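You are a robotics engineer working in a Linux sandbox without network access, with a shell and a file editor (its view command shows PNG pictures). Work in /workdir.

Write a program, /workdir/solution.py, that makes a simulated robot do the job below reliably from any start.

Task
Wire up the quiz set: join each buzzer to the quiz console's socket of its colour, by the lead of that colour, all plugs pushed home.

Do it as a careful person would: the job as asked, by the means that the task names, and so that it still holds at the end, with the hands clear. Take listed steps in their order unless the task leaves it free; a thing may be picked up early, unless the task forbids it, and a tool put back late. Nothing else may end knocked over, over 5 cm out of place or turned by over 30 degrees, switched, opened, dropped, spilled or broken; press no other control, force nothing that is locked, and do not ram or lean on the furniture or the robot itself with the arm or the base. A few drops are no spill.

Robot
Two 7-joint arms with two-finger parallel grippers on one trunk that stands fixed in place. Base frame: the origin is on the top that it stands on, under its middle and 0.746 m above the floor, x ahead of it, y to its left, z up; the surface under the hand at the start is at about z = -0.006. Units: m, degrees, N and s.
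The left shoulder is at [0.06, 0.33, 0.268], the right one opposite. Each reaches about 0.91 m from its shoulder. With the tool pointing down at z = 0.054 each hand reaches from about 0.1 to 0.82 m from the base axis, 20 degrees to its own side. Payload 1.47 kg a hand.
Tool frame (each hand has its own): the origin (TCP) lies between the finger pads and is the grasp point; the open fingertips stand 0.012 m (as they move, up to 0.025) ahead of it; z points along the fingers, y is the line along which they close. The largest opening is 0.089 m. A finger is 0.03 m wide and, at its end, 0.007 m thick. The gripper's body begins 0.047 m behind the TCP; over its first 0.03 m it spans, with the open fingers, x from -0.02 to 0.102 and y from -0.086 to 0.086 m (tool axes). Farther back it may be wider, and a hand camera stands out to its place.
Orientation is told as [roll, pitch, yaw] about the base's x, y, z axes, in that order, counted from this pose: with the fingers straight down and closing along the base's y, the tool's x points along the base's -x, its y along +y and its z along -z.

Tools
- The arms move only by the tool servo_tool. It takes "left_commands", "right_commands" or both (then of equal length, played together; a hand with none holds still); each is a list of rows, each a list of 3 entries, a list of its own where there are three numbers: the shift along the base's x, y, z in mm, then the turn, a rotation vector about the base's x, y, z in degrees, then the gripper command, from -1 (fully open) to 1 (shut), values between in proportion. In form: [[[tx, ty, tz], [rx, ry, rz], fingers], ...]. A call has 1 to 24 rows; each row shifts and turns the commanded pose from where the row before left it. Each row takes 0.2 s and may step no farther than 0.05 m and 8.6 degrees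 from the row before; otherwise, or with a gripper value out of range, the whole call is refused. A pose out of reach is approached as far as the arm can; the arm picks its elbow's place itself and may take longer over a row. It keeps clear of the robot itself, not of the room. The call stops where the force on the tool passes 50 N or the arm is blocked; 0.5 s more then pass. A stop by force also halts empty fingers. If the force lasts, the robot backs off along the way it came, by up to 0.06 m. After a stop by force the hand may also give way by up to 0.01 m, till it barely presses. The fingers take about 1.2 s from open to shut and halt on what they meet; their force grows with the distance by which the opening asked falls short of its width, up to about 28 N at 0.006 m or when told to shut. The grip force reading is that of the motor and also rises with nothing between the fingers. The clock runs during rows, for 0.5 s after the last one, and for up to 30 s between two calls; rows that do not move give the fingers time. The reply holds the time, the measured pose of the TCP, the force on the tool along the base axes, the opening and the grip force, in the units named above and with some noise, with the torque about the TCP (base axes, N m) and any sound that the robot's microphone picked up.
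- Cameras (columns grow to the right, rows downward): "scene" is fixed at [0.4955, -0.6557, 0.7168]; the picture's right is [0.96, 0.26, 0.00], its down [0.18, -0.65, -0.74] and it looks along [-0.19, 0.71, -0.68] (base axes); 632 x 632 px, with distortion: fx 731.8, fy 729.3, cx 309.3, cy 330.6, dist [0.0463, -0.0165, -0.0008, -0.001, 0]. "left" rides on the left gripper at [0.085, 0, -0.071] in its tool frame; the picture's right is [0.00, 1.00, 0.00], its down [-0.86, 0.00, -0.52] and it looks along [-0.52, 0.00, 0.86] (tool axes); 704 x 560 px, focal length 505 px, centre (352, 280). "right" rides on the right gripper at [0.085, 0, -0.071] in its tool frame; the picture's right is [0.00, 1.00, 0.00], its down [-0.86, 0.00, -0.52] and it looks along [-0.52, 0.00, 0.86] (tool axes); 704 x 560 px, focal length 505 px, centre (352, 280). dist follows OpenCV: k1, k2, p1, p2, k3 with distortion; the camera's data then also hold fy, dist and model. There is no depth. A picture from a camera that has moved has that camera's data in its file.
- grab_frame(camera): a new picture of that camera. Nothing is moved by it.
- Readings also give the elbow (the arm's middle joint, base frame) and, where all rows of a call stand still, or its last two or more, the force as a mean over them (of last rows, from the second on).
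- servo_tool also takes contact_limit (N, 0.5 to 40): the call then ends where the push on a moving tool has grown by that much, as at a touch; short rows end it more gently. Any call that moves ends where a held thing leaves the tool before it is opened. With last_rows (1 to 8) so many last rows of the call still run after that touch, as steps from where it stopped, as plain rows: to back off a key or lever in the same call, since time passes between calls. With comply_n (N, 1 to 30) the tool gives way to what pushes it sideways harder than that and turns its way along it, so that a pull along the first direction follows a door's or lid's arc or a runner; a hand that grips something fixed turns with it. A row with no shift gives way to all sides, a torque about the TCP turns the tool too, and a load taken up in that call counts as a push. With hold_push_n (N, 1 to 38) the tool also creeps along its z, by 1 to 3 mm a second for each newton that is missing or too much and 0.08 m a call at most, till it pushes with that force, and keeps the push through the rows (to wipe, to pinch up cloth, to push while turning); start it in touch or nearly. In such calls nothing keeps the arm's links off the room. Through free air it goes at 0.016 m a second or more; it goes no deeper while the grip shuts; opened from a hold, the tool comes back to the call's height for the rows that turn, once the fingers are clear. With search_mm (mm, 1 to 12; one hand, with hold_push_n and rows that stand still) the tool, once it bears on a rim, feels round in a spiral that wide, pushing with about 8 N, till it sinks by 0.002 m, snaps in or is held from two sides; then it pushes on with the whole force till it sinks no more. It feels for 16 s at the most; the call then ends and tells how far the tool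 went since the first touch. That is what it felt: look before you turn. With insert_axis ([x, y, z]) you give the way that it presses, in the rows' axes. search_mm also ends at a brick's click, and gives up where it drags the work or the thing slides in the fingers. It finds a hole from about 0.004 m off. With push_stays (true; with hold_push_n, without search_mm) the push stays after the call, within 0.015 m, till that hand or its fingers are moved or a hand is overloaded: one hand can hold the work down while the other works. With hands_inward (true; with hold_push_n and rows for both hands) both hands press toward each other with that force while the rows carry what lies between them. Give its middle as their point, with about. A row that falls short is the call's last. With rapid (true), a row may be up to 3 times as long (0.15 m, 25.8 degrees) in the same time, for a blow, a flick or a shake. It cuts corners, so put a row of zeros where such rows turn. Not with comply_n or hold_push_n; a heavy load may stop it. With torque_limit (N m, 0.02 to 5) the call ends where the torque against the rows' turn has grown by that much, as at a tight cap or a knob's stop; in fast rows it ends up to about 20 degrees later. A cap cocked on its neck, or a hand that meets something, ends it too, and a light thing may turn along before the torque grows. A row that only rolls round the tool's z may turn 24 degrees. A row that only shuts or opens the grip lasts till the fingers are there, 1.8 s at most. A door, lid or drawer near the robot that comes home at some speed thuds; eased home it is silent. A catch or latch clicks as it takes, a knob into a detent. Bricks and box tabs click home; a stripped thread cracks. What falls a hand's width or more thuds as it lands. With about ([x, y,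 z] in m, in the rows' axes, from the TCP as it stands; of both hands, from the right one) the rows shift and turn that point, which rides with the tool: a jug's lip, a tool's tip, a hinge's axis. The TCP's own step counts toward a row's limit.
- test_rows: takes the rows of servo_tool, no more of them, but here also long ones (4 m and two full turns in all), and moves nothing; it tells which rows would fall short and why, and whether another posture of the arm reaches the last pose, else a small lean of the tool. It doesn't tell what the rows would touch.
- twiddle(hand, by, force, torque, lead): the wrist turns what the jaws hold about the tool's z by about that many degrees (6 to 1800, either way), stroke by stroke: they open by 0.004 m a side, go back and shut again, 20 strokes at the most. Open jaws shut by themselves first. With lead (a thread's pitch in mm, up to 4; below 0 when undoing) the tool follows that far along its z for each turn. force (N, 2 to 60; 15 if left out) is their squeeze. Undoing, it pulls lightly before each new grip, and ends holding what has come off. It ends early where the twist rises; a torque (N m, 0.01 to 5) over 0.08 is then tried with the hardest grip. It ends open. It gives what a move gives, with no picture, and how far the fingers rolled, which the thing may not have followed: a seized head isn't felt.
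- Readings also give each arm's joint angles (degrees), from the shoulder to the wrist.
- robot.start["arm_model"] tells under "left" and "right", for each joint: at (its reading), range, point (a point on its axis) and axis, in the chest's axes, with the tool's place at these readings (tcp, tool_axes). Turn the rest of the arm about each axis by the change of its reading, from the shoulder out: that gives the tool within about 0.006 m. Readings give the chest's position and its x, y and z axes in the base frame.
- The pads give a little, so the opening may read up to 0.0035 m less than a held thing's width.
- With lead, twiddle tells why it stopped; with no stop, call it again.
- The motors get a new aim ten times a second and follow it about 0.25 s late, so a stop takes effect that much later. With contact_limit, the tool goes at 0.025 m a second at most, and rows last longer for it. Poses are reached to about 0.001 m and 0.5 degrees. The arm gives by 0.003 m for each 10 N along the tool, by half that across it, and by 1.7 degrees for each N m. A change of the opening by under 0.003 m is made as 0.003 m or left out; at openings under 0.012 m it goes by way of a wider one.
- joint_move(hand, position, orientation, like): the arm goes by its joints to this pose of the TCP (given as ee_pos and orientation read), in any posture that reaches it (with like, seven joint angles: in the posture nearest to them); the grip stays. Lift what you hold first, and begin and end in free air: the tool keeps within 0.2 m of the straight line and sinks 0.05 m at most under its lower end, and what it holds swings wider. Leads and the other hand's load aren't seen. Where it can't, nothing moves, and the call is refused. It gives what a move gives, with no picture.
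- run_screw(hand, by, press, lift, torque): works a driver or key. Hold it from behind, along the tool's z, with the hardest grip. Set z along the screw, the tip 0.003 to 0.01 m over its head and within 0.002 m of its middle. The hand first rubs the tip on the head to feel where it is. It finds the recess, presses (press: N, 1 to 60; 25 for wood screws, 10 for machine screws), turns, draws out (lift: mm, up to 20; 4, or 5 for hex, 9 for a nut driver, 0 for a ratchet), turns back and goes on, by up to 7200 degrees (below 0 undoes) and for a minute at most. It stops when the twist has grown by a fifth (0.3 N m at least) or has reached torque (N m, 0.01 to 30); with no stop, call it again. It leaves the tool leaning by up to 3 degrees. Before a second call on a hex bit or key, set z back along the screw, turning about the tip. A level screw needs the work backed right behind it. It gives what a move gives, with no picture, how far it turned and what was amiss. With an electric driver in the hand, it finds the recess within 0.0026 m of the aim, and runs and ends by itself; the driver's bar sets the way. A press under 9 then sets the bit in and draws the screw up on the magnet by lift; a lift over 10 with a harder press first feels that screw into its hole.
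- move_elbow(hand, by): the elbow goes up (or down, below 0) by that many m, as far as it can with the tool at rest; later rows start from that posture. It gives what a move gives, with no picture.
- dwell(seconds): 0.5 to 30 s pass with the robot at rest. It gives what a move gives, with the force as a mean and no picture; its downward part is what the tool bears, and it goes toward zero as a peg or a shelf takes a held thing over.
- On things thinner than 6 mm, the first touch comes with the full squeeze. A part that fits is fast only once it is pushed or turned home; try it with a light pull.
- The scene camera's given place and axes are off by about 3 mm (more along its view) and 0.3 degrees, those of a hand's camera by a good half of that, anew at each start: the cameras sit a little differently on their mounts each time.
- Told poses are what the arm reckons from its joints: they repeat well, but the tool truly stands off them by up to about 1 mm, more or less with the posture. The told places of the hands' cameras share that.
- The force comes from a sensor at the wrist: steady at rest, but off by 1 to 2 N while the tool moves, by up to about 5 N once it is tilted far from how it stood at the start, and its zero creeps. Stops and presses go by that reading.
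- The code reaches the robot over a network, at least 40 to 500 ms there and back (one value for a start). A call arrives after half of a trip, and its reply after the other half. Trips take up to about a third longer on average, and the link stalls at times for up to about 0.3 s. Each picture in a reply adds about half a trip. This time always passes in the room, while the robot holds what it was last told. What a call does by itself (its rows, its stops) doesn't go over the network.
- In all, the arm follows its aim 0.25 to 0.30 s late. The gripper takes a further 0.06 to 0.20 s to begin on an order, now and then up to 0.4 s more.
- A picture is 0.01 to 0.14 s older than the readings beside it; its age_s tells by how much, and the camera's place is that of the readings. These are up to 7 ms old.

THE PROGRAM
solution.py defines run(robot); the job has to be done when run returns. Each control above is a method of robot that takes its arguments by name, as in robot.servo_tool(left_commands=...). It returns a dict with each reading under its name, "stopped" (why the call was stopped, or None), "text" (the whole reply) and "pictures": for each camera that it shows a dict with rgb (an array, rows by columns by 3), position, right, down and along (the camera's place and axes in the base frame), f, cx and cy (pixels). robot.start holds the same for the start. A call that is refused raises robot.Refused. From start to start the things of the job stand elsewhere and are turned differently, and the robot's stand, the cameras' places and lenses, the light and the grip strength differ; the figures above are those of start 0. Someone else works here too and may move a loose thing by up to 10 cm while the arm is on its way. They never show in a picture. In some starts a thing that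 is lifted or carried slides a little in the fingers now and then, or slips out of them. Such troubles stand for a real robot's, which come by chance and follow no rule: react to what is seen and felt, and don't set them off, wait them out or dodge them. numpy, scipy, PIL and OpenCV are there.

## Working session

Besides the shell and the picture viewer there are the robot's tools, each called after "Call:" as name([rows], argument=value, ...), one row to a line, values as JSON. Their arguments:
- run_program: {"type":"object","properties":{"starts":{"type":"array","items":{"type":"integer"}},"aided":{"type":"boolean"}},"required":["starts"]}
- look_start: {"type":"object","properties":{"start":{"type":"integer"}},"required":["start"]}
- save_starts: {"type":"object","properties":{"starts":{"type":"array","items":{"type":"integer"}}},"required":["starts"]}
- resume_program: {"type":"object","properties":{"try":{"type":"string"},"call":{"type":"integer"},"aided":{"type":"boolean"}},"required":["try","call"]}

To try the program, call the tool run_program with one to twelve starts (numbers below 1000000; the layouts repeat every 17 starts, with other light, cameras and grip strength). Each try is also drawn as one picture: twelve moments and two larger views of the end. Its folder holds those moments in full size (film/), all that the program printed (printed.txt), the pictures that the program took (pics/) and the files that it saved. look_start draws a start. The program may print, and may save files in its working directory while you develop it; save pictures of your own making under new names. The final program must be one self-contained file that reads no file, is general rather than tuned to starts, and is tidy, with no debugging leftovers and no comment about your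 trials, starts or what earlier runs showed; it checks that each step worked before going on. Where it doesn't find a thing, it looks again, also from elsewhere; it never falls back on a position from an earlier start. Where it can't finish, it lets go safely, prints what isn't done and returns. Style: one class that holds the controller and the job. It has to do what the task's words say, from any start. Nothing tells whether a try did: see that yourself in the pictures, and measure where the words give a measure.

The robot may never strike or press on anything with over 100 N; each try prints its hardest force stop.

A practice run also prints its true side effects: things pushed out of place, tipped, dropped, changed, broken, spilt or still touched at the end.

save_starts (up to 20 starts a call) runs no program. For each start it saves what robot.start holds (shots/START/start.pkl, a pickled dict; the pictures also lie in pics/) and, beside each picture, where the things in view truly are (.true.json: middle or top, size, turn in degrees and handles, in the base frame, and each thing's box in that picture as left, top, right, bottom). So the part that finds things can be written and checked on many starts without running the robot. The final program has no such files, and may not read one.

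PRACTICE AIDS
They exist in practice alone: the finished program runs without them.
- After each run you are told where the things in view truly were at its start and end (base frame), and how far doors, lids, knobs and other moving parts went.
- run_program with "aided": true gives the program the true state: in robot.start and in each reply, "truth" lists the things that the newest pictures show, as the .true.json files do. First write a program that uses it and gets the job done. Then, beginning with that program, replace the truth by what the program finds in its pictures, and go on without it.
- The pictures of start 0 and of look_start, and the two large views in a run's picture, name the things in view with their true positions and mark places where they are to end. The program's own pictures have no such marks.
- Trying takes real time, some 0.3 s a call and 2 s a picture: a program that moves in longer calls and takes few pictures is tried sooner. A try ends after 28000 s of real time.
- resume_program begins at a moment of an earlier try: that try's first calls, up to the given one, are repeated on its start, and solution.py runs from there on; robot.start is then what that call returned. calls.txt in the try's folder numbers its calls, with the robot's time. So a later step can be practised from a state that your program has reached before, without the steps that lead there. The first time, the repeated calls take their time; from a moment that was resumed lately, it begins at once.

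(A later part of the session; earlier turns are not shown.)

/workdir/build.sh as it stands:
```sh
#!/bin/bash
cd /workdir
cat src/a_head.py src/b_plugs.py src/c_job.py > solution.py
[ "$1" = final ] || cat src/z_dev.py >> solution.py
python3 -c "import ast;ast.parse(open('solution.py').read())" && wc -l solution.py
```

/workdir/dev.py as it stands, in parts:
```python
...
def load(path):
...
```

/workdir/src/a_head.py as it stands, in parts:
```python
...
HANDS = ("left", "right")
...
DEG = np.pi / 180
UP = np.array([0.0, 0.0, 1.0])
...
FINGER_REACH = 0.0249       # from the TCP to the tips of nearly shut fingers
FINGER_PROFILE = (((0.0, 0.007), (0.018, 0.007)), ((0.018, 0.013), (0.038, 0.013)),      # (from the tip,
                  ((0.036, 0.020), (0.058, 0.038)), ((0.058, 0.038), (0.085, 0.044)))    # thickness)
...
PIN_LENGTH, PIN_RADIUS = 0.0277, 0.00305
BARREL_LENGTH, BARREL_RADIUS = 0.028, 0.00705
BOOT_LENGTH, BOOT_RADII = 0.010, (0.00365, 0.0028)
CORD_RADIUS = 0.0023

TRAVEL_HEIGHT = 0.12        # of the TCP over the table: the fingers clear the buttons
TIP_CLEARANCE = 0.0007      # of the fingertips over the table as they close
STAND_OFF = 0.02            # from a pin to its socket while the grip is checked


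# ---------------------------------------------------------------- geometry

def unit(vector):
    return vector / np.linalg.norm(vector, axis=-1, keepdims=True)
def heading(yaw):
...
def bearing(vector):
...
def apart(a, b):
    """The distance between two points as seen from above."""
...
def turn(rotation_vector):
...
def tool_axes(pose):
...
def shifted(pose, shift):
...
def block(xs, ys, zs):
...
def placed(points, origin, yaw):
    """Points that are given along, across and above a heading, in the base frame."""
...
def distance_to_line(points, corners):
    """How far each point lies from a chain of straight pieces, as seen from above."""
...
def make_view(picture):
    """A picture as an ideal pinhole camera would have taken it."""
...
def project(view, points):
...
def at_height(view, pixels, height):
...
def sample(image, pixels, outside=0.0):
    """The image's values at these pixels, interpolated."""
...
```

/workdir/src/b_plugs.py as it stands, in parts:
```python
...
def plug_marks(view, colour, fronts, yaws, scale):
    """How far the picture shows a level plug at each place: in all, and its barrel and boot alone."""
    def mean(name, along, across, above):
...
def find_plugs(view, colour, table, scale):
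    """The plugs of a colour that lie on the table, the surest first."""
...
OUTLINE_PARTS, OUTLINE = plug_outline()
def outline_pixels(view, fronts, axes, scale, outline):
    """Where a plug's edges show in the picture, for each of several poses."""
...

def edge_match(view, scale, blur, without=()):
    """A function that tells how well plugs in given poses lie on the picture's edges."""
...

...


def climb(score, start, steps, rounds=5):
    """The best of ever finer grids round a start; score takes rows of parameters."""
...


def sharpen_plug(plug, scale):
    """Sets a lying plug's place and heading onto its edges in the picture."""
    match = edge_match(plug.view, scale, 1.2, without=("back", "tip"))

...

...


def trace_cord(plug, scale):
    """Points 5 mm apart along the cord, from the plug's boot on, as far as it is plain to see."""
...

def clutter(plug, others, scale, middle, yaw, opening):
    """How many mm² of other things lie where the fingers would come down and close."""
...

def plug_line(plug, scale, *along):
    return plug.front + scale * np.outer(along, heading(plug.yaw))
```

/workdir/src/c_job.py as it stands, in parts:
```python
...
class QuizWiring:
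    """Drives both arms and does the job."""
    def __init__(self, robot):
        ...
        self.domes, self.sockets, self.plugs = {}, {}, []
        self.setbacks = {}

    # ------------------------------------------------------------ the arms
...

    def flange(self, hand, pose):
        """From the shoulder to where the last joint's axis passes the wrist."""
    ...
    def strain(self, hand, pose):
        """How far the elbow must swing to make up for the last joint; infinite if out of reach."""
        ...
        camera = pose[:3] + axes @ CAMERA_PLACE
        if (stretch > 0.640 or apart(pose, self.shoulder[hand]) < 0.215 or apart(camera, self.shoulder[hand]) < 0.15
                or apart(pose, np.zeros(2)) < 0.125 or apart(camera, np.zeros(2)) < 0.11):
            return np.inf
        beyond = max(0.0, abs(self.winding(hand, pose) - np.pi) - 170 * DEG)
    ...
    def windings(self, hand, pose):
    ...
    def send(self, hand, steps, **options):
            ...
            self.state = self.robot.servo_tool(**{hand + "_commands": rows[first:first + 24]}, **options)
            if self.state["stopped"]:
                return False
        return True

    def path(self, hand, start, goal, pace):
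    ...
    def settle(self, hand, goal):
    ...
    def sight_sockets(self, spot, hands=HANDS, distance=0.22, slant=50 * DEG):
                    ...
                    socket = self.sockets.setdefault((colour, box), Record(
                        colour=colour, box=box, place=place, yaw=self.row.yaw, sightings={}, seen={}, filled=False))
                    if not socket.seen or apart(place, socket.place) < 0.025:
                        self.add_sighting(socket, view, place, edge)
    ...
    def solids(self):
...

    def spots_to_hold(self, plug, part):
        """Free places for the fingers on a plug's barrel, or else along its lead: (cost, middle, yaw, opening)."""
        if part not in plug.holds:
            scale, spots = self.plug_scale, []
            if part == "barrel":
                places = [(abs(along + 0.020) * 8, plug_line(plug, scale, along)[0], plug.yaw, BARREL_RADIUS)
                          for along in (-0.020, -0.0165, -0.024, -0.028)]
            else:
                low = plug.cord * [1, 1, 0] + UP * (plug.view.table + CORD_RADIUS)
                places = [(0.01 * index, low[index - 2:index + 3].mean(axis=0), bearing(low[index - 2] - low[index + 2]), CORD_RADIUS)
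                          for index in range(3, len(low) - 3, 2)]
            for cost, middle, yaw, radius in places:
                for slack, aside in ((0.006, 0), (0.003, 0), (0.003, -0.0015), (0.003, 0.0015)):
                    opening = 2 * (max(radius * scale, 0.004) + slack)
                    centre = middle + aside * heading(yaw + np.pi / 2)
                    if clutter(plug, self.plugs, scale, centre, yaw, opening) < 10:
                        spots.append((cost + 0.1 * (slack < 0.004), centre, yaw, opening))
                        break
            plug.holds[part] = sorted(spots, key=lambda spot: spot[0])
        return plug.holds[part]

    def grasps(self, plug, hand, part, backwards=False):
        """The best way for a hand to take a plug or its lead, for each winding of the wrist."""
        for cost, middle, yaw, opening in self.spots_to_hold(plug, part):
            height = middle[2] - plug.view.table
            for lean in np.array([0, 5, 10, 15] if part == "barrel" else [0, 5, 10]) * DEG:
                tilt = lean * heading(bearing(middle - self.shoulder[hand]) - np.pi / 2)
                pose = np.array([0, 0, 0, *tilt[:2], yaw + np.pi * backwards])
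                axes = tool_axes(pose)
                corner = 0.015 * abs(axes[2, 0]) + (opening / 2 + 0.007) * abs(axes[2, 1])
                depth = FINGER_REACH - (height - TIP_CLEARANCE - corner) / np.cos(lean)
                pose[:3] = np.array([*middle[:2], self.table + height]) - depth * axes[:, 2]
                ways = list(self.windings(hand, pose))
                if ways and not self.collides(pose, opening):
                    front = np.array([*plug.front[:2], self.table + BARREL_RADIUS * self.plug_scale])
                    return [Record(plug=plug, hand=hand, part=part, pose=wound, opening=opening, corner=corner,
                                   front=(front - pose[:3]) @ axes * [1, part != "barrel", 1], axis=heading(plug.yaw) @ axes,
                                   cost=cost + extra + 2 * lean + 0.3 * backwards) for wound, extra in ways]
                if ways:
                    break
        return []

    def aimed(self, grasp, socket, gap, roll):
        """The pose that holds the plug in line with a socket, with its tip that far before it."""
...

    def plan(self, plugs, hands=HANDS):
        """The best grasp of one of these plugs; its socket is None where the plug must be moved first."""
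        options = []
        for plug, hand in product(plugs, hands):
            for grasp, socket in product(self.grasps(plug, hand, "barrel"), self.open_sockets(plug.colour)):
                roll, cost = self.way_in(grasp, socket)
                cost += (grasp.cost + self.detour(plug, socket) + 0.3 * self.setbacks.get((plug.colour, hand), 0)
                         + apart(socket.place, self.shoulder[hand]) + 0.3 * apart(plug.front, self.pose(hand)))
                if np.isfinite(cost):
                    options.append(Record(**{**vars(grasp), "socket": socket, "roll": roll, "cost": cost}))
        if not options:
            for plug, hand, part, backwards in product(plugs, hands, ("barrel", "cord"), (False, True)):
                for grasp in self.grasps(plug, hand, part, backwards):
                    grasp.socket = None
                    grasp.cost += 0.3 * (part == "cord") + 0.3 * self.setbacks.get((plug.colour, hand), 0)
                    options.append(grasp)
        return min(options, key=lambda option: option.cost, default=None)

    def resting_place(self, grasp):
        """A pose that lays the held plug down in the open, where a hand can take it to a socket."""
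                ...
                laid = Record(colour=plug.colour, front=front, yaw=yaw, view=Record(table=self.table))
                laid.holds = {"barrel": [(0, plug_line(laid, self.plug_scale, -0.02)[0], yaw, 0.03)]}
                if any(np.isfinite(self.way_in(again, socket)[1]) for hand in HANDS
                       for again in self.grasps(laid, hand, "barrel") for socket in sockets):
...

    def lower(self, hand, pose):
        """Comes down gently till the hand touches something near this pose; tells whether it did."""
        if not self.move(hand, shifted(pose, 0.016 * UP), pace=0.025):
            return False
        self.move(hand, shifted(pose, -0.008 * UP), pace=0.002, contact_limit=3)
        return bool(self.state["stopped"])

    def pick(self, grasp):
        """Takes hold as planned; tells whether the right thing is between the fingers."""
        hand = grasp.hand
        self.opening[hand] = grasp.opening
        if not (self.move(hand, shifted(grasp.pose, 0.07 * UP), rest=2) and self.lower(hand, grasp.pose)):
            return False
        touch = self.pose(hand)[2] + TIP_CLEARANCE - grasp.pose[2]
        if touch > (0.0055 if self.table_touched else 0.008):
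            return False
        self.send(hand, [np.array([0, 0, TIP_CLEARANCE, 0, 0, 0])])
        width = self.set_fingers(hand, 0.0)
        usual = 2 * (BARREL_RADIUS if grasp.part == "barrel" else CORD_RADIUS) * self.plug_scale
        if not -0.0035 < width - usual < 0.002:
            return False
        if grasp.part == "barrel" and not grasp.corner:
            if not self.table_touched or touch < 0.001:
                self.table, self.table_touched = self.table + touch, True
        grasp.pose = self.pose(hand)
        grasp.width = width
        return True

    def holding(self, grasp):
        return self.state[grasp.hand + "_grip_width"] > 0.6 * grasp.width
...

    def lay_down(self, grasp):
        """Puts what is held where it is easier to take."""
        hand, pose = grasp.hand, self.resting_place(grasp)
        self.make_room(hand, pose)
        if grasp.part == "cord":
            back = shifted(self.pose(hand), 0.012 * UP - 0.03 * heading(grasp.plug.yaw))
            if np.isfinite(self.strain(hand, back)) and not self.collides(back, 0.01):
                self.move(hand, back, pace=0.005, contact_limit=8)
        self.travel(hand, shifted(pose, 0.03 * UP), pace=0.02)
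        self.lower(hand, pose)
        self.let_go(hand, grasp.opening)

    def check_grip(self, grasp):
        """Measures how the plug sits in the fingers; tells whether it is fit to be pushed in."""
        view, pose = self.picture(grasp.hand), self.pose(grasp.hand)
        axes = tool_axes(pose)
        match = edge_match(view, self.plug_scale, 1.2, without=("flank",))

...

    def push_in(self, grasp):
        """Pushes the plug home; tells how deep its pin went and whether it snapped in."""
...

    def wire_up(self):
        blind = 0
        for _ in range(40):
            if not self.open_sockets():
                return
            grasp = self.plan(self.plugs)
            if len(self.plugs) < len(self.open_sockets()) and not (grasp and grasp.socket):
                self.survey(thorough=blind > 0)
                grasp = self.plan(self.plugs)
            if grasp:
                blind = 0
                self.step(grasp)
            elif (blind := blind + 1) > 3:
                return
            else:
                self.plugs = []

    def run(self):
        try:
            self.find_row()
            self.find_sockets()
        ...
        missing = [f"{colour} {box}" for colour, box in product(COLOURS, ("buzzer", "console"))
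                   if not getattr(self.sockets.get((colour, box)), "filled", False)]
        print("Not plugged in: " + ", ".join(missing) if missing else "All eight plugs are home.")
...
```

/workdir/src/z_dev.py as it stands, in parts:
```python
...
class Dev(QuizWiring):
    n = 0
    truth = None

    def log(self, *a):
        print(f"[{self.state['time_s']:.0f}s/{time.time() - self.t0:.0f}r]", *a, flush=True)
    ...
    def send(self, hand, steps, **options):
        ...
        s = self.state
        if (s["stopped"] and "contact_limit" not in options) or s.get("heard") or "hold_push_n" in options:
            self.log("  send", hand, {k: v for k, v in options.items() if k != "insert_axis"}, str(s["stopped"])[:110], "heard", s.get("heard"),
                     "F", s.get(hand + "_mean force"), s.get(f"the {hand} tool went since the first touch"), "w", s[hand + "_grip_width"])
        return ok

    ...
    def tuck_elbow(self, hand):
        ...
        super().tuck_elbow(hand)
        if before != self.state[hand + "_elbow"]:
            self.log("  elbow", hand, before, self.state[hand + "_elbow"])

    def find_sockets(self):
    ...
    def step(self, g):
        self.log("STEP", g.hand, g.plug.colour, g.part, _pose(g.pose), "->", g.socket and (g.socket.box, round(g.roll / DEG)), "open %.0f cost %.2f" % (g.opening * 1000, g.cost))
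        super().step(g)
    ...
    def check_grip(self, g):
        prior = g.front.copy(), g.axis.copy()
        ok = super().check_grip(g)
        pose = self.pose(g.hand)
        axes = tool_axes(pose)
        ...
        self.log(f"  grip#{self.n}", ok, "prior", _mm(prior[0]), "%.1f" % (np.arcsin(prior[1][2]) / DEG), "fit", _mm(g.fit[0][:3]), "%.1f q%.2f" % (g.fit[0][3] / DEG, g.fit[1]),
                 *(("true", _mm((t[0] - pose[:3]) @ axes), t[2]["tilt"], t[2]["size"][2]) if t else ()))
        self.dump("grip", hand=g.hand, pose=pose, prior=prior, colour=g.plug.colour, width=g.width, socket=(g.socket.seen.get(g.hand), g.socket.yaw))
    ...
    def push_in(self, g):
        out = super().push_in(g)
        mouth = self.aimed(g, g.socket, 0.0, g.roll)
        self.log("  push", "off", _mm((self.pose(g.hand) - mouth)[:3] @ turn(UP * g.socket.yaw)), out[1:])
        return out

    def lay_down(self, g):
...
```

Call:
resume_program(try="007_start10", call=116, aided=true)

```text
start 10: the program ran to its end; ended at 237 s after 17 calls; force stops 0; side effects: quiz red lead b is still touched; picture: runs/010_start10/film.png
truly, at the start (base frame, m): yellow lead middle [0.253, 0.359, -0.003]; yellow plug middle [0.334, 0.293, 0.002], turned -93.0 degrees; yellow plug middle [0.425, 0.402, 0.002], turned -90.0 degrees; red lead middle [0.263, 0.12, -0.003]; red plug middle [0.344, 0.007, 0.002], turned -130.0 degrees; red plug middle [0.411, 0.108, 0.002], turned -104.0 degrees; blue lead middle [0.242, -0.153, -0.002]; blue plug middle [0.35, -0.071, 0.002], turned -64.0 degrees; blue plug middle [0.376, -0.142, 0.002], turned -70.0 degrees; green lead middle [0.253, -0.223, -0.003]; green plug middle [0.399, -0.202, 0.002], turned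 -122.0 degrees; green plug middle [0.352, -0.319, 0.002], turned -120.0 degrees
truly, at the end (base frame, m): yellow lead middle [0.253, 0.359, -0.003]; yellow plug middle [0.335, 0.293, 0.002], turned -94.0 degrees; yellow plug middle [0.425, 0.402, 0.002], turned -90.0 degrees; red lead middle [0.305, 0.23, 0.003]; red plug middle [0.337, 0.011, 0.002], turned -172.0 degrees; red plug middle [0.463, 0.338, 0.023], turned -91.0 degrees; blue lead middle [0.341, -0.171, 0.007]; blue plug middle [0.459, -0.021, 0.023], turned -90.0 degrees; blue plug middle [0.453, -0.332, 0.023], turned -91.0 degrees; green lead middle [0.331, -0.165, 0.004]; green plug middle [0.45, -0.068, 0.022], turned -91.0 degrees; green plug middle [0.455, -0.197, 0.023], turned -91.0 degrees
start [443.1 337.7  42. ] [0.0, 2.2, -0.5] F [3.6, 0.3, -2.6] [-0.06, 0.05, -0.03] None stopped in row 8 (left hand): it sank and bears again, or is held from two sides; the commanded pose is now the measured one 217.7 0.014 27.4
((0, 0, 0), 0.41375422773393467, 1) [443.1 337.7  42. ] [0.0, 2.2, -0.4] F [0.1, 0.4, -0.5] [-0.05, 0.02, 0.0] None None 220.0 0.0255 0.1
{'name': 'red plug', 'centre': [0.457, 0.338, 0.023], 'size': [0.014, 0.014, 0.066], 'yaw': -90.0, 'tilt': 90, 'foot_top_z': [0.015, 0.031]}
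back [413.8 338.   41.8] [0.0, 0.3, -0.5] F [-0.2, 0.5, 0.0] [-0.08, -0.03, 0.0] None None 222.0 0.0255 0.0
{'name': 'red plug', 'centre': [0.457, 0.338, 0.023], 'size': [0.014, 0.014, 0.066], 'yaw': -90.0, 'tilt': 90, 'foot_top_z': [0.015, 0.031]}
((0, 0, 0), 0.8083427282976325, 1) [414.1 337.9  41.9] [0.0, 0.3, -0.5] F [-0.1, 0.6, 0.1] [-0.08, -0.02, 0.0] None None 223.8 0.0076 0.0
{'name': 'red plug', 'centre': [0.457, 0.338, 0.023], 'size': [0.014, 0.014, 0.066], 'yaw': -90.0, 'tilt': 90, 'foot_top_z': [0.015, 0.031]}
0 [415.6 338.1  41.9] [-0.1, 0.3, -0.5] F [-0.1, 0.2, -0.2] [-0.04, -0.01, 0.0] None None 225.5 0.0076 0.1
1 [417.6 337.7  41.9] [0.0, 0.3, -0.5] F [-0.4, 0.3, -0.4] [0.0, 0.03, 0.0] None None 226.7 0.0076 0.3
2 [418.4 337.9  41. ] [0.0, 0.5, -0.5] F [-4.4, 0.5, 0.5] [-0.05, 0.05, 0.0] None None 228.0 0.0076 0.5
3 [418.5 338.1  41. ] [0.0, 0.8, -0.5] F [-7.9, 0.5, 2.2] [-0.07, 0.13, -0.01] None None 229.2 0.0076 1.2
4 [418.6 338.2  40.9] [0.0, 1.0, -0.6] F [-9.4, 0.0, 0.3] [-0.06, 0.17, -0.02] None None 230.4 0.0076 0.9
5 [418.8 338.2  41. ] [0.0, 1.3, -0.5] F [-15.5, 1.4, 5.1] [-0.05, 0.2, 0.0] None None 231.6 0.0076 0.8
6 [419.1 338.6  41.1] [0.0, 1.6, -0.7] F [-15.5, -0.1, 0.1] [-0.09, 0.25, -0.02] None None 232.9 0.0076 1.1
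7 [420.6 338.4  41.2] [0.0, 1.7, -0.6] F [-16.3, 0.1, -0.1] [-0.06, 0.25, -0.02] None None 234.0 0.0076 0.3
8 [422.9 338.5  41.2] [0.0, 1.7, -0.6] F [-15.8, -0.3, 0.3] [-0.05, 0.31, -0.03] None None 235.3 0.0076 0.4
9 [424.7 338.1  41.4] [-0.1, 1.7, -0.6] F [-16.1, 0.0, 0.3] [-0.03, 0.28, -0.03] snap None 236.5 0.0076 0.3
{'name': 'red plug', 'centre': [0.463, 0.338, 0.023], 'size': [0.014, 0.014, 0.066], 'yaw': -91.0, 'tilt': 90, 'foot_top_z': [0.015, 0.031]}
```

```bash
cd /workdir
ls runs/007_start10/ | tr '\n' ' '; cat > showpk.py <<'E'
import sys,pickle,cv2,numpy as np
from PIL import Image
# showpk.py out.png cols scale run:n ...
out,cols,sc=sys.argv[1],int(sys.argv[2]),float(sys.argv[3])
import glob
ims=[]
for a in sys.argv[4:]:
    r,n=a.split(':')
    f=glob.glob(f'runs/{int(r):03d}_*/*_{int(n):03d}.pkl')[0]
    d=pickle.load(open(f,'rb'))
    im=cv2.imdecode(d['picture']['jpg'],1)
    im=cv2.resize(im,None,fx=sc,fy=sc,interpolation=cv2.INTER_AREA if sc<1 else cv2.INTER_CUBIC)
    cv2.putText(im,a,(3,14),0,0.5,(255,255,255),1)
    ims.append(im)
while len(ims)%cols: ims.append(ims[0]*0)
Image.fromarray(np.vstack([np.hstack(ims[i:i+cols]) for i in range(0,len(ims),cols)])).save(out)
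E
python3 showpk.py view/a.png 2 0.85 7:18 7:29 7:34 7:25
```

```text
calls.txt film film.png grip_013.pkl grip_015.pkl grip_017.pkl grip_021.pkl grip_025.pkl grip_028.pkl grip_033.pkl grip_041.pkl pics printed.txt solution.py table_007.pkl table_008.pkl table_009.pkl table_012.pkl table_014.pkl table_016.pkl table_018.pkl table_019.pkl table_020.pkl table_024.pkl table_026.pkl table_027.pkl table_029.pkl table_032.pkl table_034.pkl table_035.pkl table_036.pkl table_037.pkl table_040.pkl 
```

View /workdir/view/a.png

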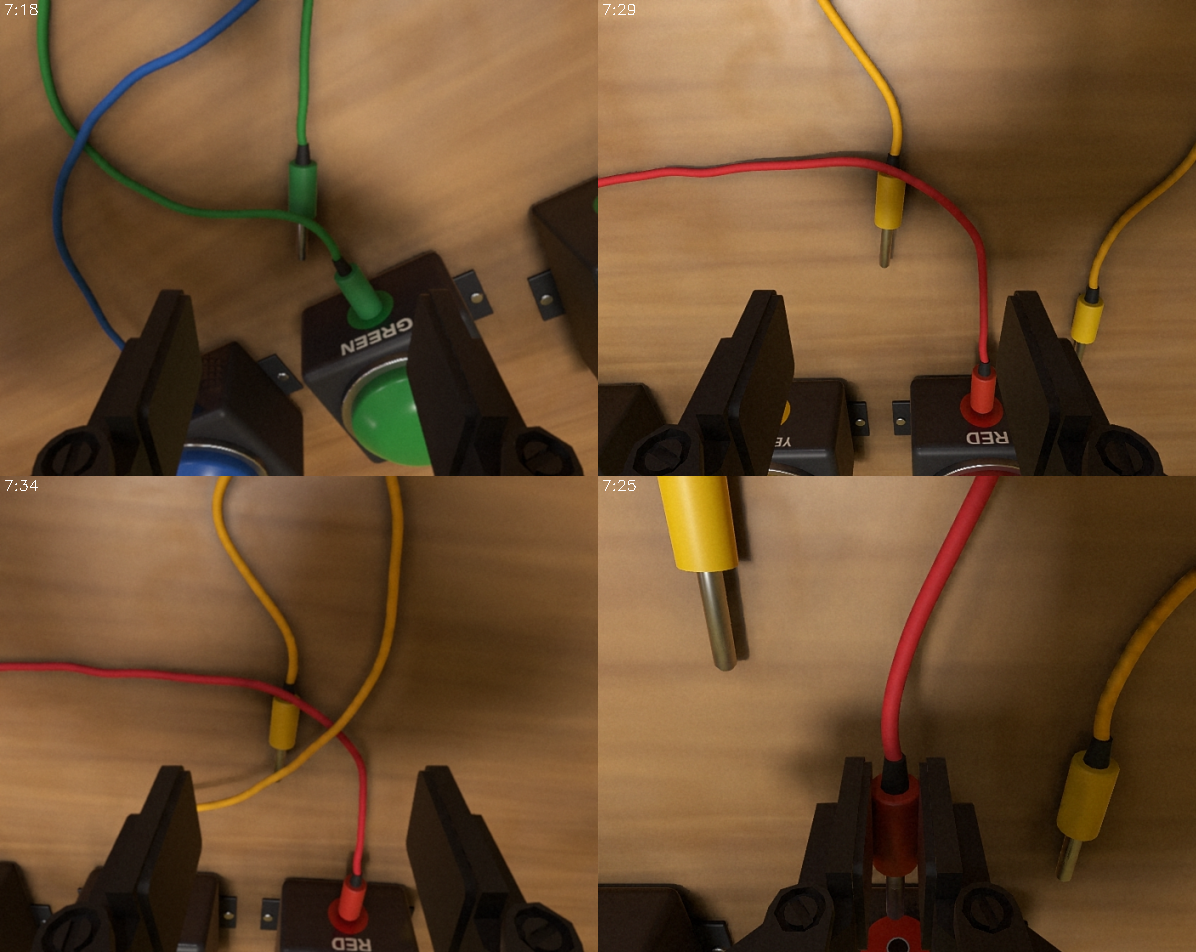

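```bash
cd /workdir && ./build.sh dev && cat > off.py <<'E'
"""offline harness: rebuild a view from a table_NNN.pkl"""
import pickle,glob,cv2,numpy as np,importlib.util,sys
from PIL import Image
spec=importlib.util.spec_from_loader('S',None); S=importlib.util.module_from_spec(spec)
exec(''.join(open('/workdir/src/'+f).read() for f in ('a_head.py','b_plugs.py','c_job.py')),S.__dict__)
def load(a):
    r,n=a.split(':')
    f=glob.glob(f'/workdir/runs/{int(r):03d}_*/*_{int(n):03d}.pkl')[0]
    d=pickle.load(open(f,'rb'))
    d['picture']['rgb']=cv2.imdecode(d['picture']['jpg'],1)
    v=S.make_view(d['picture']); v.hand=d['hand']
    return d,v
def table(a):
    d,v=load(a)
    j=S.QuizWiring.__new__(S.QuizWiring)
    j.state=d['state']; j.table=d['table']; j.seen_table=d['seen_table']; j.plug_scale=j.box_scale=d['scale']
    j.pose=lambda h:d['pose']; j.solids=lambda:d['solids']
    j.read_table(v)
    return d,v,j
def draw(v,pts,im,c=(255,255,255),closed=False):
    cv2.polylines(im,[np.int32(np.round(S.project(v,np.asarray(pts))*16))],closed,c,1,cv2.LINE_AA,4)
E
cat > t1.py <<'E'
from off import *
d,v,j=table('7:18')
ps=S.find_plugs(v,'green',v.table,j.plug_scale)
j.plugs=ps
im=np.uint8(v.rgb).copy()
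for p in ps:
    S.sharpen_plug(p,j.plug_scale); p.cord=S.trace_cord(p,j.plug_scale); p.holds={}
    print(p.front,p.yaw,p.sureness)
    draw(v,p.cord,im)
    for along in (-0.020,-0.0165,-0.024,-0.028):
        m=S.plug_line(p,j.plug_scale,along)[0]
        print(along,[S.clutter(p,ps,j.plug_scale,m,p.yaw,o) for o in (0.026,0.020)])
Image.fromarray(np.hstack([im,np.uint8(np.dstack([v.things*255,v.things*255,v.hidden*255]))])).save('view/a.png')
E
python3 t1.py
```

```text
1209 solution.py
[ 0.40239241 -0.2041767   0.00385747] 5.737447399930657 1.7459209
-0.02 [0, 0]
-0.0165 [36, 27]
-0.024 [0, 0]
-0.028 [0, 0]
```

View /workdir/view/a.png

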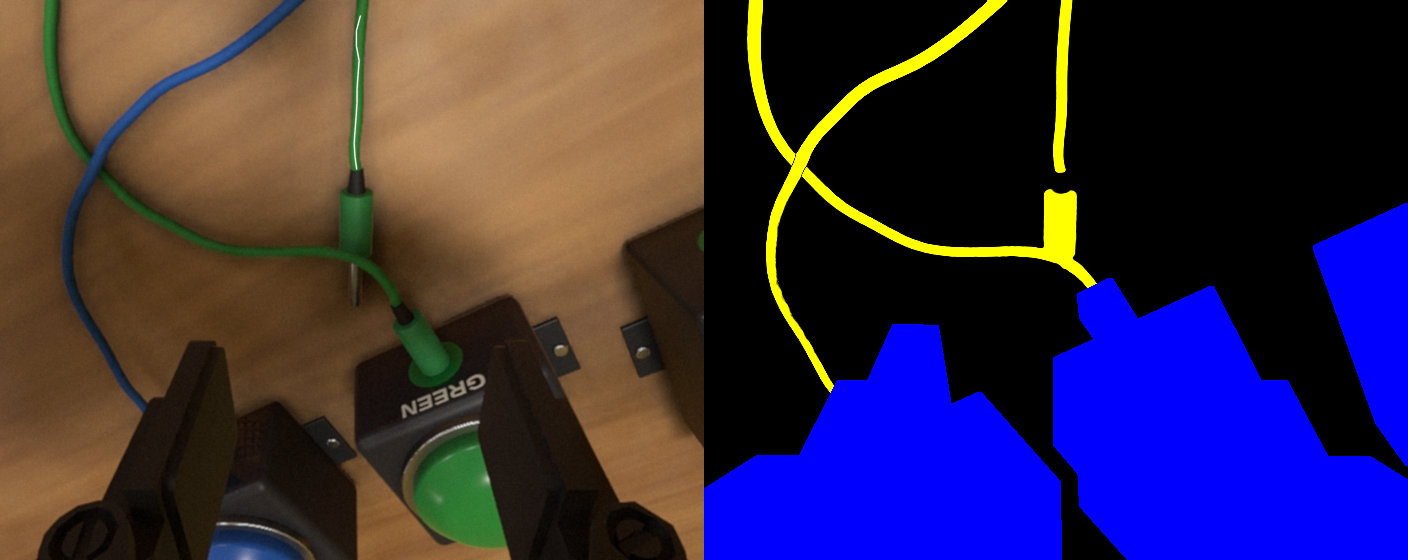

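```bash
cd /workdir && python3 - <<'E'
s=open('src/b_plugs.py').read()
old=s[s.index("def edge_match("):s.index("def climb(")]
new='''def edge_strength(view, blur=1.2):
    """A function that tells how well curves, given as pairs of close pixels, lie on the picture's edges."""
    image = cv2.GaussianBlur(np.sqrt(view.rgb), (0, 0), blur)
    slopes = [cv2.Sobel(image, cv2.CV_32F, *order, ksize=1) * blur for order in ((1, 0), (0, 1))]

    def strength_along(pixels):
        run = unit(pixels[:, :, 1] - pixels[:, :, 0])
        across = sample(slopes[0], pixels[:, :, 0]) * run[..., 1:] - sample(slopes[1], pixels[:, :, 0]) * run[..., :1]
        return np.sqrt(np.linalg.norm(across, axis=-1)).mean(axis=-1)
    return strength_along


def edge_match(view, scale, blur=1.2, without=()):
    """A function that tells how well plugs in given poses lie on the picture's edges."""
    outline, along = OUTLINE[~np.isin(OUTLINE_PARTS, without)], edge_strength(view, blur)
    return lambda fronts, axes: along(outline_pixels(view, fronts, axes, scale, outline))


'''
s=s.replace(old,new)
s=s.replace("match = edge_match(plug.view, scale, 1.2, without","match = edge_match(plug.view, scale, without")
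old=s[s.index("def clutter("):s.index("def plug_line(")]
new='''def clutter(plug, others, scale, middle, yaw, opening, height):
    """How many mm² of other things, if they are at this height, lie where the fingers come down and close."""
    across = opening / 2 + FINGER_PROFILE[0][0][1] + 0.002
    footprint = placed(block(np.arange(-0.017, 0.0171, 0.001), np.arange(-across, across, 0.001), (0,)),
                       [*middle[:2], plug.view.table + height], yaw)
    pixels = project(plug.view, footprint)
    points = at_height(plug.view, pixels, plug.front[2] - 0.003)
    own = distance_to_line(points, plug_line(plug, scale, 0.002, 0.002 - BARREL_LENGTH)) < BARREL_RADIUS * scale + 0.002
    own |= distance_to_line(points, np.vstack([plug_line(plug, scale, PIN_LENGTH), plug.cord])) < 0.0048
    taken = (sample(plug.view.things, pixels) > 0.5) & ~own
    for other in others:
        if other is not plug and apart(other.front, middle) < 0.08:
            taken |= distance_to_line(footprint, plug_line(other, scale, PIN_LENGTH, -0.037)) < PIN_RADIUS * scale
    return int(taken.sum())


'''
s=s.replace(old,new)
s+='''

def seat_gap(view, socket, place, scale):
    """How far the plug in a socket stands off the socket's disc; None if no plug is in it."""
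    shifts = block(np.arange(-0.026, 0.0041, 0.001), np.arange(-0.002, 0.0021, 0.001), (0,))
    fronts = placed(shifts, place, socket.yaw)
    _, barrel, boot = plug_marks(view, socket.colour, fronts, np.full(len(fronts), socket.yaw), scale)
    match, along = edge_match(view, scale, without=("pin", "tip")), edge_strength(view)
    axes = np.tile(heading(socket.yaw), (len(fronts), 1))
    best = (barrel + 0.6 * boot + 0.3 * match(fronts, axes)).argmax()
    if barrel[best] < 0.55 or boot[best] < 0.2:
        return None
    angles = np.linspace(-110, 110, 45)[:, None] * DEG + [0, 0.01]
    rim = placed(socket.radius * np.stack([0 * angles, np.sin(angles), np.cos(angles)], axis=-1), 0, socket.yaw)

    def places(rows):
        return placed(np.insert(rows, 2, 0, axis=1), place, socket.yaw)

    plug, _ = climb(lambda rows: match(places(rows), axes[:len(rows)]), shifts[best, :2], [0.0005, 0.0005])
    disc, _ = climb(lambda rows: along(project(view, places(rows)[:, None, None] + rim)), [0, plug[1]], [0.0007, 0.0004])
    return disc[0] - plug[0]
'''
open('src/b_plugs.py','w').write(s)

s=open('src/c_job.py').read()
def swap(a,b,new):
    global s
    i=s.index(a); k=s.index(b,i+1)
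    s=s[:i]+new+s[k:]
s=s.replace("""        self.setbacks = {}
""","""        self.setbacks = []                  # grasps that came to nothing
        self.snapped = False
""")
s=s.replace("""        if (stretch > 0.640 or apart(pose, self.shoulder[hand]) < 0.215 or apart(camera, self.shoulder[hand]) < 0.15
                or apart(pose, np.zeros(2)) < 0.125 or apart(camera, np.zeros(2)) < 0.11):
""","""        shoulders = np.array(list(self.shoulder.values()))
        if (stretch > 0.640 or apart(pose, shoulders).min() < 0.215 or apart(camera, shoulders).min() < 0.15
                or apart(pose, np.zeros(2)) < 0.125 or apart(camera, np.zeros(2)) < 0.11):
""")
s=s.replace("""            if self.state["stopped"]:
                return False
        return True
""","""            self.snapped |= "snap" in str(self.state.get("heard"))
            if self.state["stopped"]:
                return False
        return True
""")
s=s.replace("""    def flange(self, hand, pose):""","""    def force(self, hand):
        return np.array(self.state[hand + "_contact_force"])

    def flange(self, hand, pose):""")
swap("    def spots_to_hold(","    def aimed(",'''    def spots_to_hold(self, plug, part):
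        """Places for the fingers on a plug's barrel, its pin or its cord, the freest and handiest first."""
        if part not in plug.holds:
            scale, spots = self.plug_scale, []
            if part == "cord":
                low = plug.cord * [1, 1, 0] + UP * (plug.view.table + CORD_RADIUS)
                places = [(0.02 * index, low[index - 2:index + 3].mean(axis=0), bearing(low[index - 2] - low[index + 2]))
                          for index in range(3, len(low) - 3, 2)]
            else:
                stations = (0.018, 0.025) if part == "pin" else (-0.020, -0.0175, -0.024, -0.028)
                places = [(8 * abs(along - stations[0]), plug_line(plug, scale, along)[0], plug.yaw) for along in stations]
            for (cost, middle, yaw), (slack, aside) in product(places, ((0.006, 0), (0.003, 0), (0.003, -0.0015), (0.003, 0.0015))):
                opening = 2 * (max(RADII[part] * scale, 0.004) + slack)
                middle = middle + aside * heading(yaw + np.pi / 2)
                lying, raised = (clutter(plug, self.plugs, scale, middle, yaw, opening, height) for height in (0.004, 0.016))
                cost += 0.1 * (slack < 0.004) + 30 * abs(aside) + min(0.4, raised / 60) + (lying > 10) * (2 + lying / 150)
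                spots.append(Record(cost=cost, middle=middle, yaw=yaw, opening=opening, crowded=lying > 10))
            plug.holds[part] = spots
        return plug.holds[part]

    def mishaps(self, plug, hand, middle):
        """What speaks against a grasp, from those that came to nothing."""
        return sum(grasp.weight * (0.15 + 0.15 * (grasp.hand == hand) + (apart(grasp.middle, middle) < 0.003))
                   for grasp in self.setbacks if grasp.plug.colour == plug.colour)

    def grasps(self, plug, hand, part, backwards=False):
        """The best way for a hand to take a part of a lead, for each winding of the wrist."""
        spots = [(spot.cost + self.mishaps(plug, hand, spot.middle), spot) for spot in self.spots_to_hold(plug, part)]
        for cost, spot in sorted(spots, key=lambda each: each[0]):
            height = spot.middle[2] - plug.view.table
            for lean in np.array([0, 5, 10] if part == "cord" else [0, 5, 10, 15]) * DEG:
                tilt = lean * heading(bearing(spot.middle - self.shoulder[hand]) - np.pi / 2)
                pose = np.array([0, 0, 0, *tilt[:2], spot.yaw + np.pi * backwards])
                axes = tool_axes(pose)
                corner = 0.015 * abs(axes[2, 0]) + (spot.opening / 2 + 0.007) * abs(axes[2, 1])
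                depth = FINGER_REACH - (height - TIP_CLEARANCE - corner) / np.cos(lean)
                pose[:3] = np.array([*spot.middle[:2], self.table + height]) - depth * axes[:, 2]
                ways = list(self.windings(hand, pose))
                if ways and not self.collides(pose, spot.opening):
                    front = np.array([*plug.front[:2], self.table + BARREL_RADIUS * self.plug_scale])
                    return [Record(plug=plug, hand=hand, part=part, pose=wound, socket=None, weight=1.0, leaning=lean > 0,
                                   middle=spot.middle, opening=spot.opening, crowded=spot.crowded,
                                   front=(front - pose[:3]) @ axes * [1, part == "cord", 1], axis=heading(plug.yaw) @ axes,
                                   cost=cost + extra + 2 * lean + 0.3 * backwards) for wound, extra in ways]
                if ways:
                    break
        return []

''')
swap("    def plan(","    def resting_place(",'''    def plan(self, plugs, hands=HANDS):
        """The best grasp of one of these plugs; its socket is None where the plug must be moved first."""
        options = []
        for plug, hand in product(plugs, hands):
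            for grasp, socket in product(self.grasps(plug, hand, "barrel"), self.open_sockets(plug.colour)):
                roll, cost = self.way_in(grasp, socket)
                cost += (grasp.cost + self.detour(plug, socket) + apart(socket.place, self.shoulder[hand])
                         + 0.3 * apart(plug.front, self.pose(hand)))
                options.append(Record(**{**vars(grasp), "socket": socket, "roll": roll, "cost": cost}))
        if min((option.cost for option in options), default=np.inf) > REGRASP_COST:
            for plug, hand, part, backwards in product(plugs, hands, RADII, (False, True)):
                for grasp in self.grasps(plug, hand, part, backwards):
                    grasp.cost += REGRASP_COST + 0.2 * (part != "barrel") + apart(plug.front, self.shoulder[hand])
                    options.append(grasp)
        return min((option for option in options if np.isfinite(option.cost)), key=lambda option: option.cost, default=None)

''')
s=s.replace("""                laid.holds = {"barrel": [(0, plug_line(laid, self.plug_scale, -0.02)[0], yaw, 0.03)]}
""","""                laid.holds = {"barrel": [Record(cost=0, middle=plug_line(laid, self.plug_scale, -0.02)[0], yaw=yaw,
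                                                opening=0.03, crowded=False)]}
""")
swap("    def lower(","    def holding(",'''    def lower(self, hand, pose):
        """Comes down gently till the hand touches something near this pose; tells whether it did."""
        if not self.move(hand, shifted(pose, 0.016 * UP), pace=0.025):
            return False
        self.move(hand, shifted(pose, -0.008 * UP), pace=0.002, contact_limit=3)
        return bool(self.state["stopped"])

    def pick(self, grasp):
        """Takes hold as planned; tells whether the right thing is between the fingers."""
        hand = grasp.hand
        self.opening[hand] = grasp.opening
        if not (self.move(hand, shifted(grasp.pose, 0.07 * UP), rest=2) and self.lower(hand, grasp.pose)):
            return False
        touch = self.pose(hand)[2] + TIP_CLEARANCE - grasp.pose[2]
        if touch > (0.003 if self.table_touched and not (grasp.crowded or grasp.leaning) else 0.006):
            return False
        if touch < 0.003:
            self.send(hand, [np.array([0, 0, TIP_CLEARANCE, 0, 0, 0])])
        grasp.width = self.set_fingers(hand, 0.0)
        if not -0.0035 < grasp.width - 2 * RADII[grasp.part] * self.plug_scale < 0.002:
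            return False
        if not (grasp.leaning or grasp.crowded) and (touch < 0.001 or not self.table_touched):
            self.table, self.table_touched = self.table + touch, True
        elif not grasp.leaning:
            grasp.front[2] += self.pose(hand)[2] - grasp.pose[2]
        grasp.pose = self.pose(hand)
        return True

''')
swap("    def lay_down(","    def check_grip(",'''    def lay_down(self, grasp):
        """Puts what is held where it is easier to take, or else where it was."""
        hand, pose = grasp.hand, self.resting_place(grasp)
        self.make_room(hand, pose)
        if grasp.part != "barrel":
            way = heading(grasp.plug.yaw) * (1 if grasp.part == "pin" else -1)
            drawn = shifted(self.pose(hand), 0.012 * UP + 0.03 * way)
            if np.isfinite(self.strain(hand, drawn)) and not self.collides(drawn, 0.01):
                self.move(hand, drawn, pace=0.005, contact_limit=8)
        for goal in (pose, grasp.pose):
            if self.holding(grasp) and self.travel(hand, shifted(goal, 0.03 * UP), pace=0.02):
                self.lower(hand, goal)
                break
        self.let_go(hand, grasp.opening)

''')
s=s.replace("match = edge_match(view, self.plug_scale, 1.2, without","match = edge_match(view, self.plug_scale, without")
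swap("    def push_in(","    def wire_up(",'''    def press(self, hand, way, limit, reach, unloaded):
        """Pushes straight, giving way to the sides, up to a snap, a force or a depth; then eases off."""
        start, told, aside = self.pose(hand)[:3], np.zeros(3), np.zeros(3)
        force = np.zeros(3)
        for _ in range(40):
            push = -force @ way
            if self.snapped or push > limit or (self.pose(hand)[:3] - start) @ way > reach:
                break
            aside = 0.5 * aside + 0.00025 * (force + push * way)
            step = aside + way * np.clip(0.0003 * (limit + 3 - push), 0.001, 0.003)
            if not self.send(hand, [np.append(step, np.zeros(3)), np.zeros(6)]):
                return
            told, force = told + step, self.force(hand) - unloaded
        self.send(hand, [np.append(0.45 * (self.pose(hand)[:3] - start - told), np.zeros(3))] * 2)

    def push_in(self, grasp):
        """Feels the held plug into its socket and presses it on; tells how deep its pin went."""
        hand, socket = grasp.hand, grasp.socket
        way, mouth = heading(socket.yaw), self.aimed(grasp, socket, 0.0, grasp.roll)
        self.settle(hand, shifted(mouth, -0.005 * way))
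        unloaded, self.snapped = self.force(hand), False
        self.send(hand, [np.zeros(6)] * 8, hold_push_n=12, search_mm=5, insert_axis=way.tolist())
        depth = (self.pose(hand) - mouth)[:3] @ way
        if depth > 0.005 and self.holding(grasp):
            self.press(hand, way, GRIP_PUSH, PIN_LENGTH * self.plug_scale + 0.004 - depth, unloaded)
        return (self.pose(hand) - mouth)[:3] @ way

    def push_from_behind(self, socket, gap):
        """Presses a plug home by the back of its barrel, with the fingers loosely round its boot."""
        front = np.array([-(BARREL_LENGTH * self.plug_scale + 0.015), 0, FINGER_REACH - 0.006])
        options = []
        for hand in HANDS:
            for pose, cost in self.windings(hand, np.array([*socket.place, 0, 0, socket.yaw])):
                options.append(Record(hand=hand, pose=pose, front=front, axis=np.array([-1.0, 0, 0]), cost=cost))
        for option in options:
            option.roll, cost = self.way_in(option, socket)
            option.cost += cost + 0.3 * (option.hand not in socket.seen) + apart(socket.place, self.pose(option.hand))
        grasp = min(options, key=lambda option: option.cost, default=None)
        if not grasp or np.isinf(grasp.cost):
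            return
        hand, way = grasp.hand, heading(socket.yaw)
        behind = self.aimed(grasp, socket, gap + 0.004 - PIN_LENGTH * self.plug_scale, grasp.roll)
        self.make_room(hand, behind)
        self.opening[hand] = 0.028
        if self.travel(hand, behind, pace=0.03) and self.settle(hand, behind):
            self.set_fingers(hand, 0.0087 * self.plug_scale)
            self.snapped = False
            self.press(hand, way, HARD_PUSH, gap + 0.009, self.force(hand))
        self.let_go(hand)

    def plug_in(self, grasp):
        """Carries a held plug to its socket and pushes it home; tells whether it is in."""
        hand, socket = grasp.hand, grasp.socket
        arrived = self.travel(hand, self.aimed(grasp, socket, STAND_OFF, grasp.roll), pace=0.025)
        for _ in range(2):
            if not (arrived and self.holding(grasp) and self.check_grip(grasp)):
                break
            if self.push_in(grasp) > 0.015 or self.snapped:
                self.let_go(hand)
                socket.filled = True
                return self.snapped or self.make_sure(socket, self.read_table(self.picture(hand)), doubt=True)
            arrived = self.move(hand, self.aimed(grasp, socket, STAND_OFF, grasp.roll), pace=0.01, rest=1)
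        if self.holding(grasp):
            self.lay_down(grasp)
        else:
            self.let_go(hand)
        return False

    def make_sure(self, socket, view, doubt=False):
        """Looks whether a socket's plug is home, and presses it if it may not be; tells whether it is in."""
        gap = seat_gap(view, socket, socket.seen.get(view.hand, socket.place), self.plug_scale)
        socket.filled = gap is not None
        socket.checked = socket.filled and gap < SEAT_TOLERANCE and not doubt
        if socket.filled and not socket.checked:
            self.push_from_behind(socket, max(gap, 0.0))
        return socket.filled

    def inspect(self):
        """Looks at all the plugs that are taken to be in; tells whether each one was home."""
        sockets = sorted(self.sockets.values(), key=lambda socket: self.along_row(socket.place))
        groups = [[socket] for socket in sockets if socket.box == "buzzer"]
        groups.insert(len(groups) // 2, [socket for socket in sockets if socket.box == "console"])
        for group in groups:
            for view in self.look_at([np.mean([socket.place for socket in group], axis=0)], self.row.yaw, 0.22, 25 * DEG):
                self.read_table(view)
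                for socket in group:
                    if socket.filled:
                        self.make_sure(socket, view)
        return all(socket.checked for socket in sockets)

    def step(self, grasp):
        """Looks again at the chosen plug and, if the plan still stands, carries it out."""
        hand, colour = grasp.hand, grasp.plug.colour
        if grasp.socket and hand not in grasp.socket.seen:
            self.sight_sockets(grasp.socket.place, [hand])
        near = [plug for plug in self.close_look(hand, grasp.pose)
                if plug.colour == colour and apart(plug.front, grasp.plug.front) < 0.012]
        fresh = self.plan(near, [hand])
        if (not fresh or apart(fresh.pose, grasp.pose) > 0.03 or abs(fresh.pose[5] - grasp.pose[5]) > 40 * DEG
                or fresh.cost > grasp.cost + 0.8):
            grasp.weight = 0.2
            self.setbacks.append(grasp)
            return
        self.make_room(hand, fresh.pose, *([fresh.socket.place] if fresh.socket else []))
        done = False
        if not self.pick(fresh):
            self.let_go(hand, fresh.opening)
        elif fresh.socket:
            done = self.plug_in(fresh)
        else:
            self.lay_down(fresh)
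        self.plugs = [plug for plug in self.plugs if plug is not fresh.plug]
        if done:
            self.setbacks = [each for each in self.setbacks if each.plug.colour != colour]
        else:
            self.setbacks.append(fresh)
            self.close_look(hand, self.pose(hand))

''')
swap("    def wire_up(","    def run(",'''    def wire_up(self):
        blind = 0
        for _ in range(60):
            if not self.open_sockets():
                if self.inspect():
                    return
                continue
            grasp = self.plan(self.plugs)
            if len(self.plugs) < len(self.open_sockets()) and not (grasp and grasp.cost < REGRASP_COST):
                self.survey(thorough=blind > 0)
                grasp = self.plan(self.plugs)
            if grasp:
                blind = 0
                self.step(grasp)
            elif (blind := blind + 1) > 3:
                return
            else:
                self.plugs = []

''')
s=s.replace("sightings={}, seen={}, filled=False))","sightings={}, seen={},\n                        filled=False, checked=False))")
s=s.replace('"filled", False)]','"checked", False)]')
open('src/c_job.py','w').write(s)

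s=open('src/a_head.py').read()
s=s.replace("CORD_RADIUS = 0.0023\n","CORD_RADIUS = 0.0023\nRADII = {\"barrel\": BARREL_RADIUS, \"pin\": PIN_RADIUS, \"cord\": CORD_RADIUS}\n")
s=s.replace("while the grip is checked\n","""while the grip is checked
SEAT_TOLERANCE = 0.002      # of the gap seen between a plug and its socket
GRIP_PUSH = 24              # N: the most that a plug is pushed with by friction
HARD_PUSH = 40              # N: the most that it is pushed with from behind
REGRASP_COST = 2.0          # of having to lay a plug down and take it again
""")
open('src/a_head.py','w').write(s)

s=open('src/z_dev.py').read()
s=s.replace('''        if (s["stopped"] and "contact_limit" not in options) or s.get("heard") or "hold_push_n" in options:
            self.log("  send", hand, {k: v for k, v in options.items() if k != "insert_axis"}, str(s["stopped"])[:110], "heard", s.get("heard"),
                     "F", s.get(hand + "_mean force"), s.get(f"the {hand} tool went since the first touch"), "w", s[hand + "_grip_width"])
''','''        f = self.force(hand)
        self.peak = max(self.peak, np.linalg.norm(f))
        if "hold_push_n" in options:
            self.searched = (s["stopped"] or "-").split(": ", 1)[-1][:22], _mm(s.get(f"the {hand} tool went since the first touch", [0, 0, 0]))
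        elif (s["stopped"] and "contact_limit" not in options) or s.get("heard") not in (None, "snap"):
            self.log("  SEND", hand, options, str(s["stopped"])[:110], "heard", s.get("heard"), "F", f, "w", s[hand + "_grip_width"])
''')
s=s.replace("    truth = None\n","    truth = None\n    peak = 0\n")
s=s.replace('''        self.log("  push", "off", _mm((self.pose(g.hand) - mouth)[:3] @ turn(UP * g.socket.yaw)), out[1:])
        return out
''','''        self.log("  push", *self.searched, "off", _mm((self.pose(g.hand) - mouth)[:3] @ turn(UP * g.socket.yaw)), "snap" if self.snapped else "NOSNAP", "peak %.0f" % self.peak, "F", self.force(g.hand))
        return out

    def push_from_behind(self, socket, gap):
        self.peak = 0
        super().push_from_behind(socket, gap)
        self.log("  BEHIND", socket.colour, socket.box, _mm(gap), "snap" if self.snapped else "NOSNAP", "peak %.0f" % self.peak)

    def make_sure(self, socket, view, doubt=False):
        place = socket.seen.get(view.hand, socket.place)
        gap = seat_gap(view, socket, place, self.plug_scale)
        t = self.true_plug(socket.colour, place)
        self.log(f"  seat#{self.n}", socket.colour, socket.box, gap and _mm(gap), *(("true", _mm((place - t[0]) @ heading(socket.yaw))) if t else ()))
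        self.dump("seat", hand=view.hand, solids=self.solids(), pose=self.pose(view.hand), sockets={k: vars(s) for k, s in self.sockets.items()})
        return super().make_sure(socket, view, doubt)
''')
s=s.replace("        out = super().push_in(g)\n","        self.peak = 0\n        out = super().push_in(g)\n")
s=s.replace('''        if before != self.state[hand + "_elbow"]:
            self.log("  elbow", hand, before, self.state[hand + "_elbow"])
''','')
s=s.replace('''"open %.0f cost %.2f" % (g.opening * 1000, g.cost))''','''"open %.0f cost %.2f" % (g.opening * 1000, g.cost), "CROWDED" * bool(g.crowded))''')
s=s.replace("        ok = super().check_grip(g)\n","        f0 = self.force(g.hand)\n        ok = super().check_grip(g)\n")
s=s.replace('''t[2]["size"][2]) if t else ()))''','''t[2]["size"][2]) if t else ()), "F", f0)''')
open('src/z_dev.py','w').write(s)
E
./build.sh dev
```

```text
1334 solution.py
```

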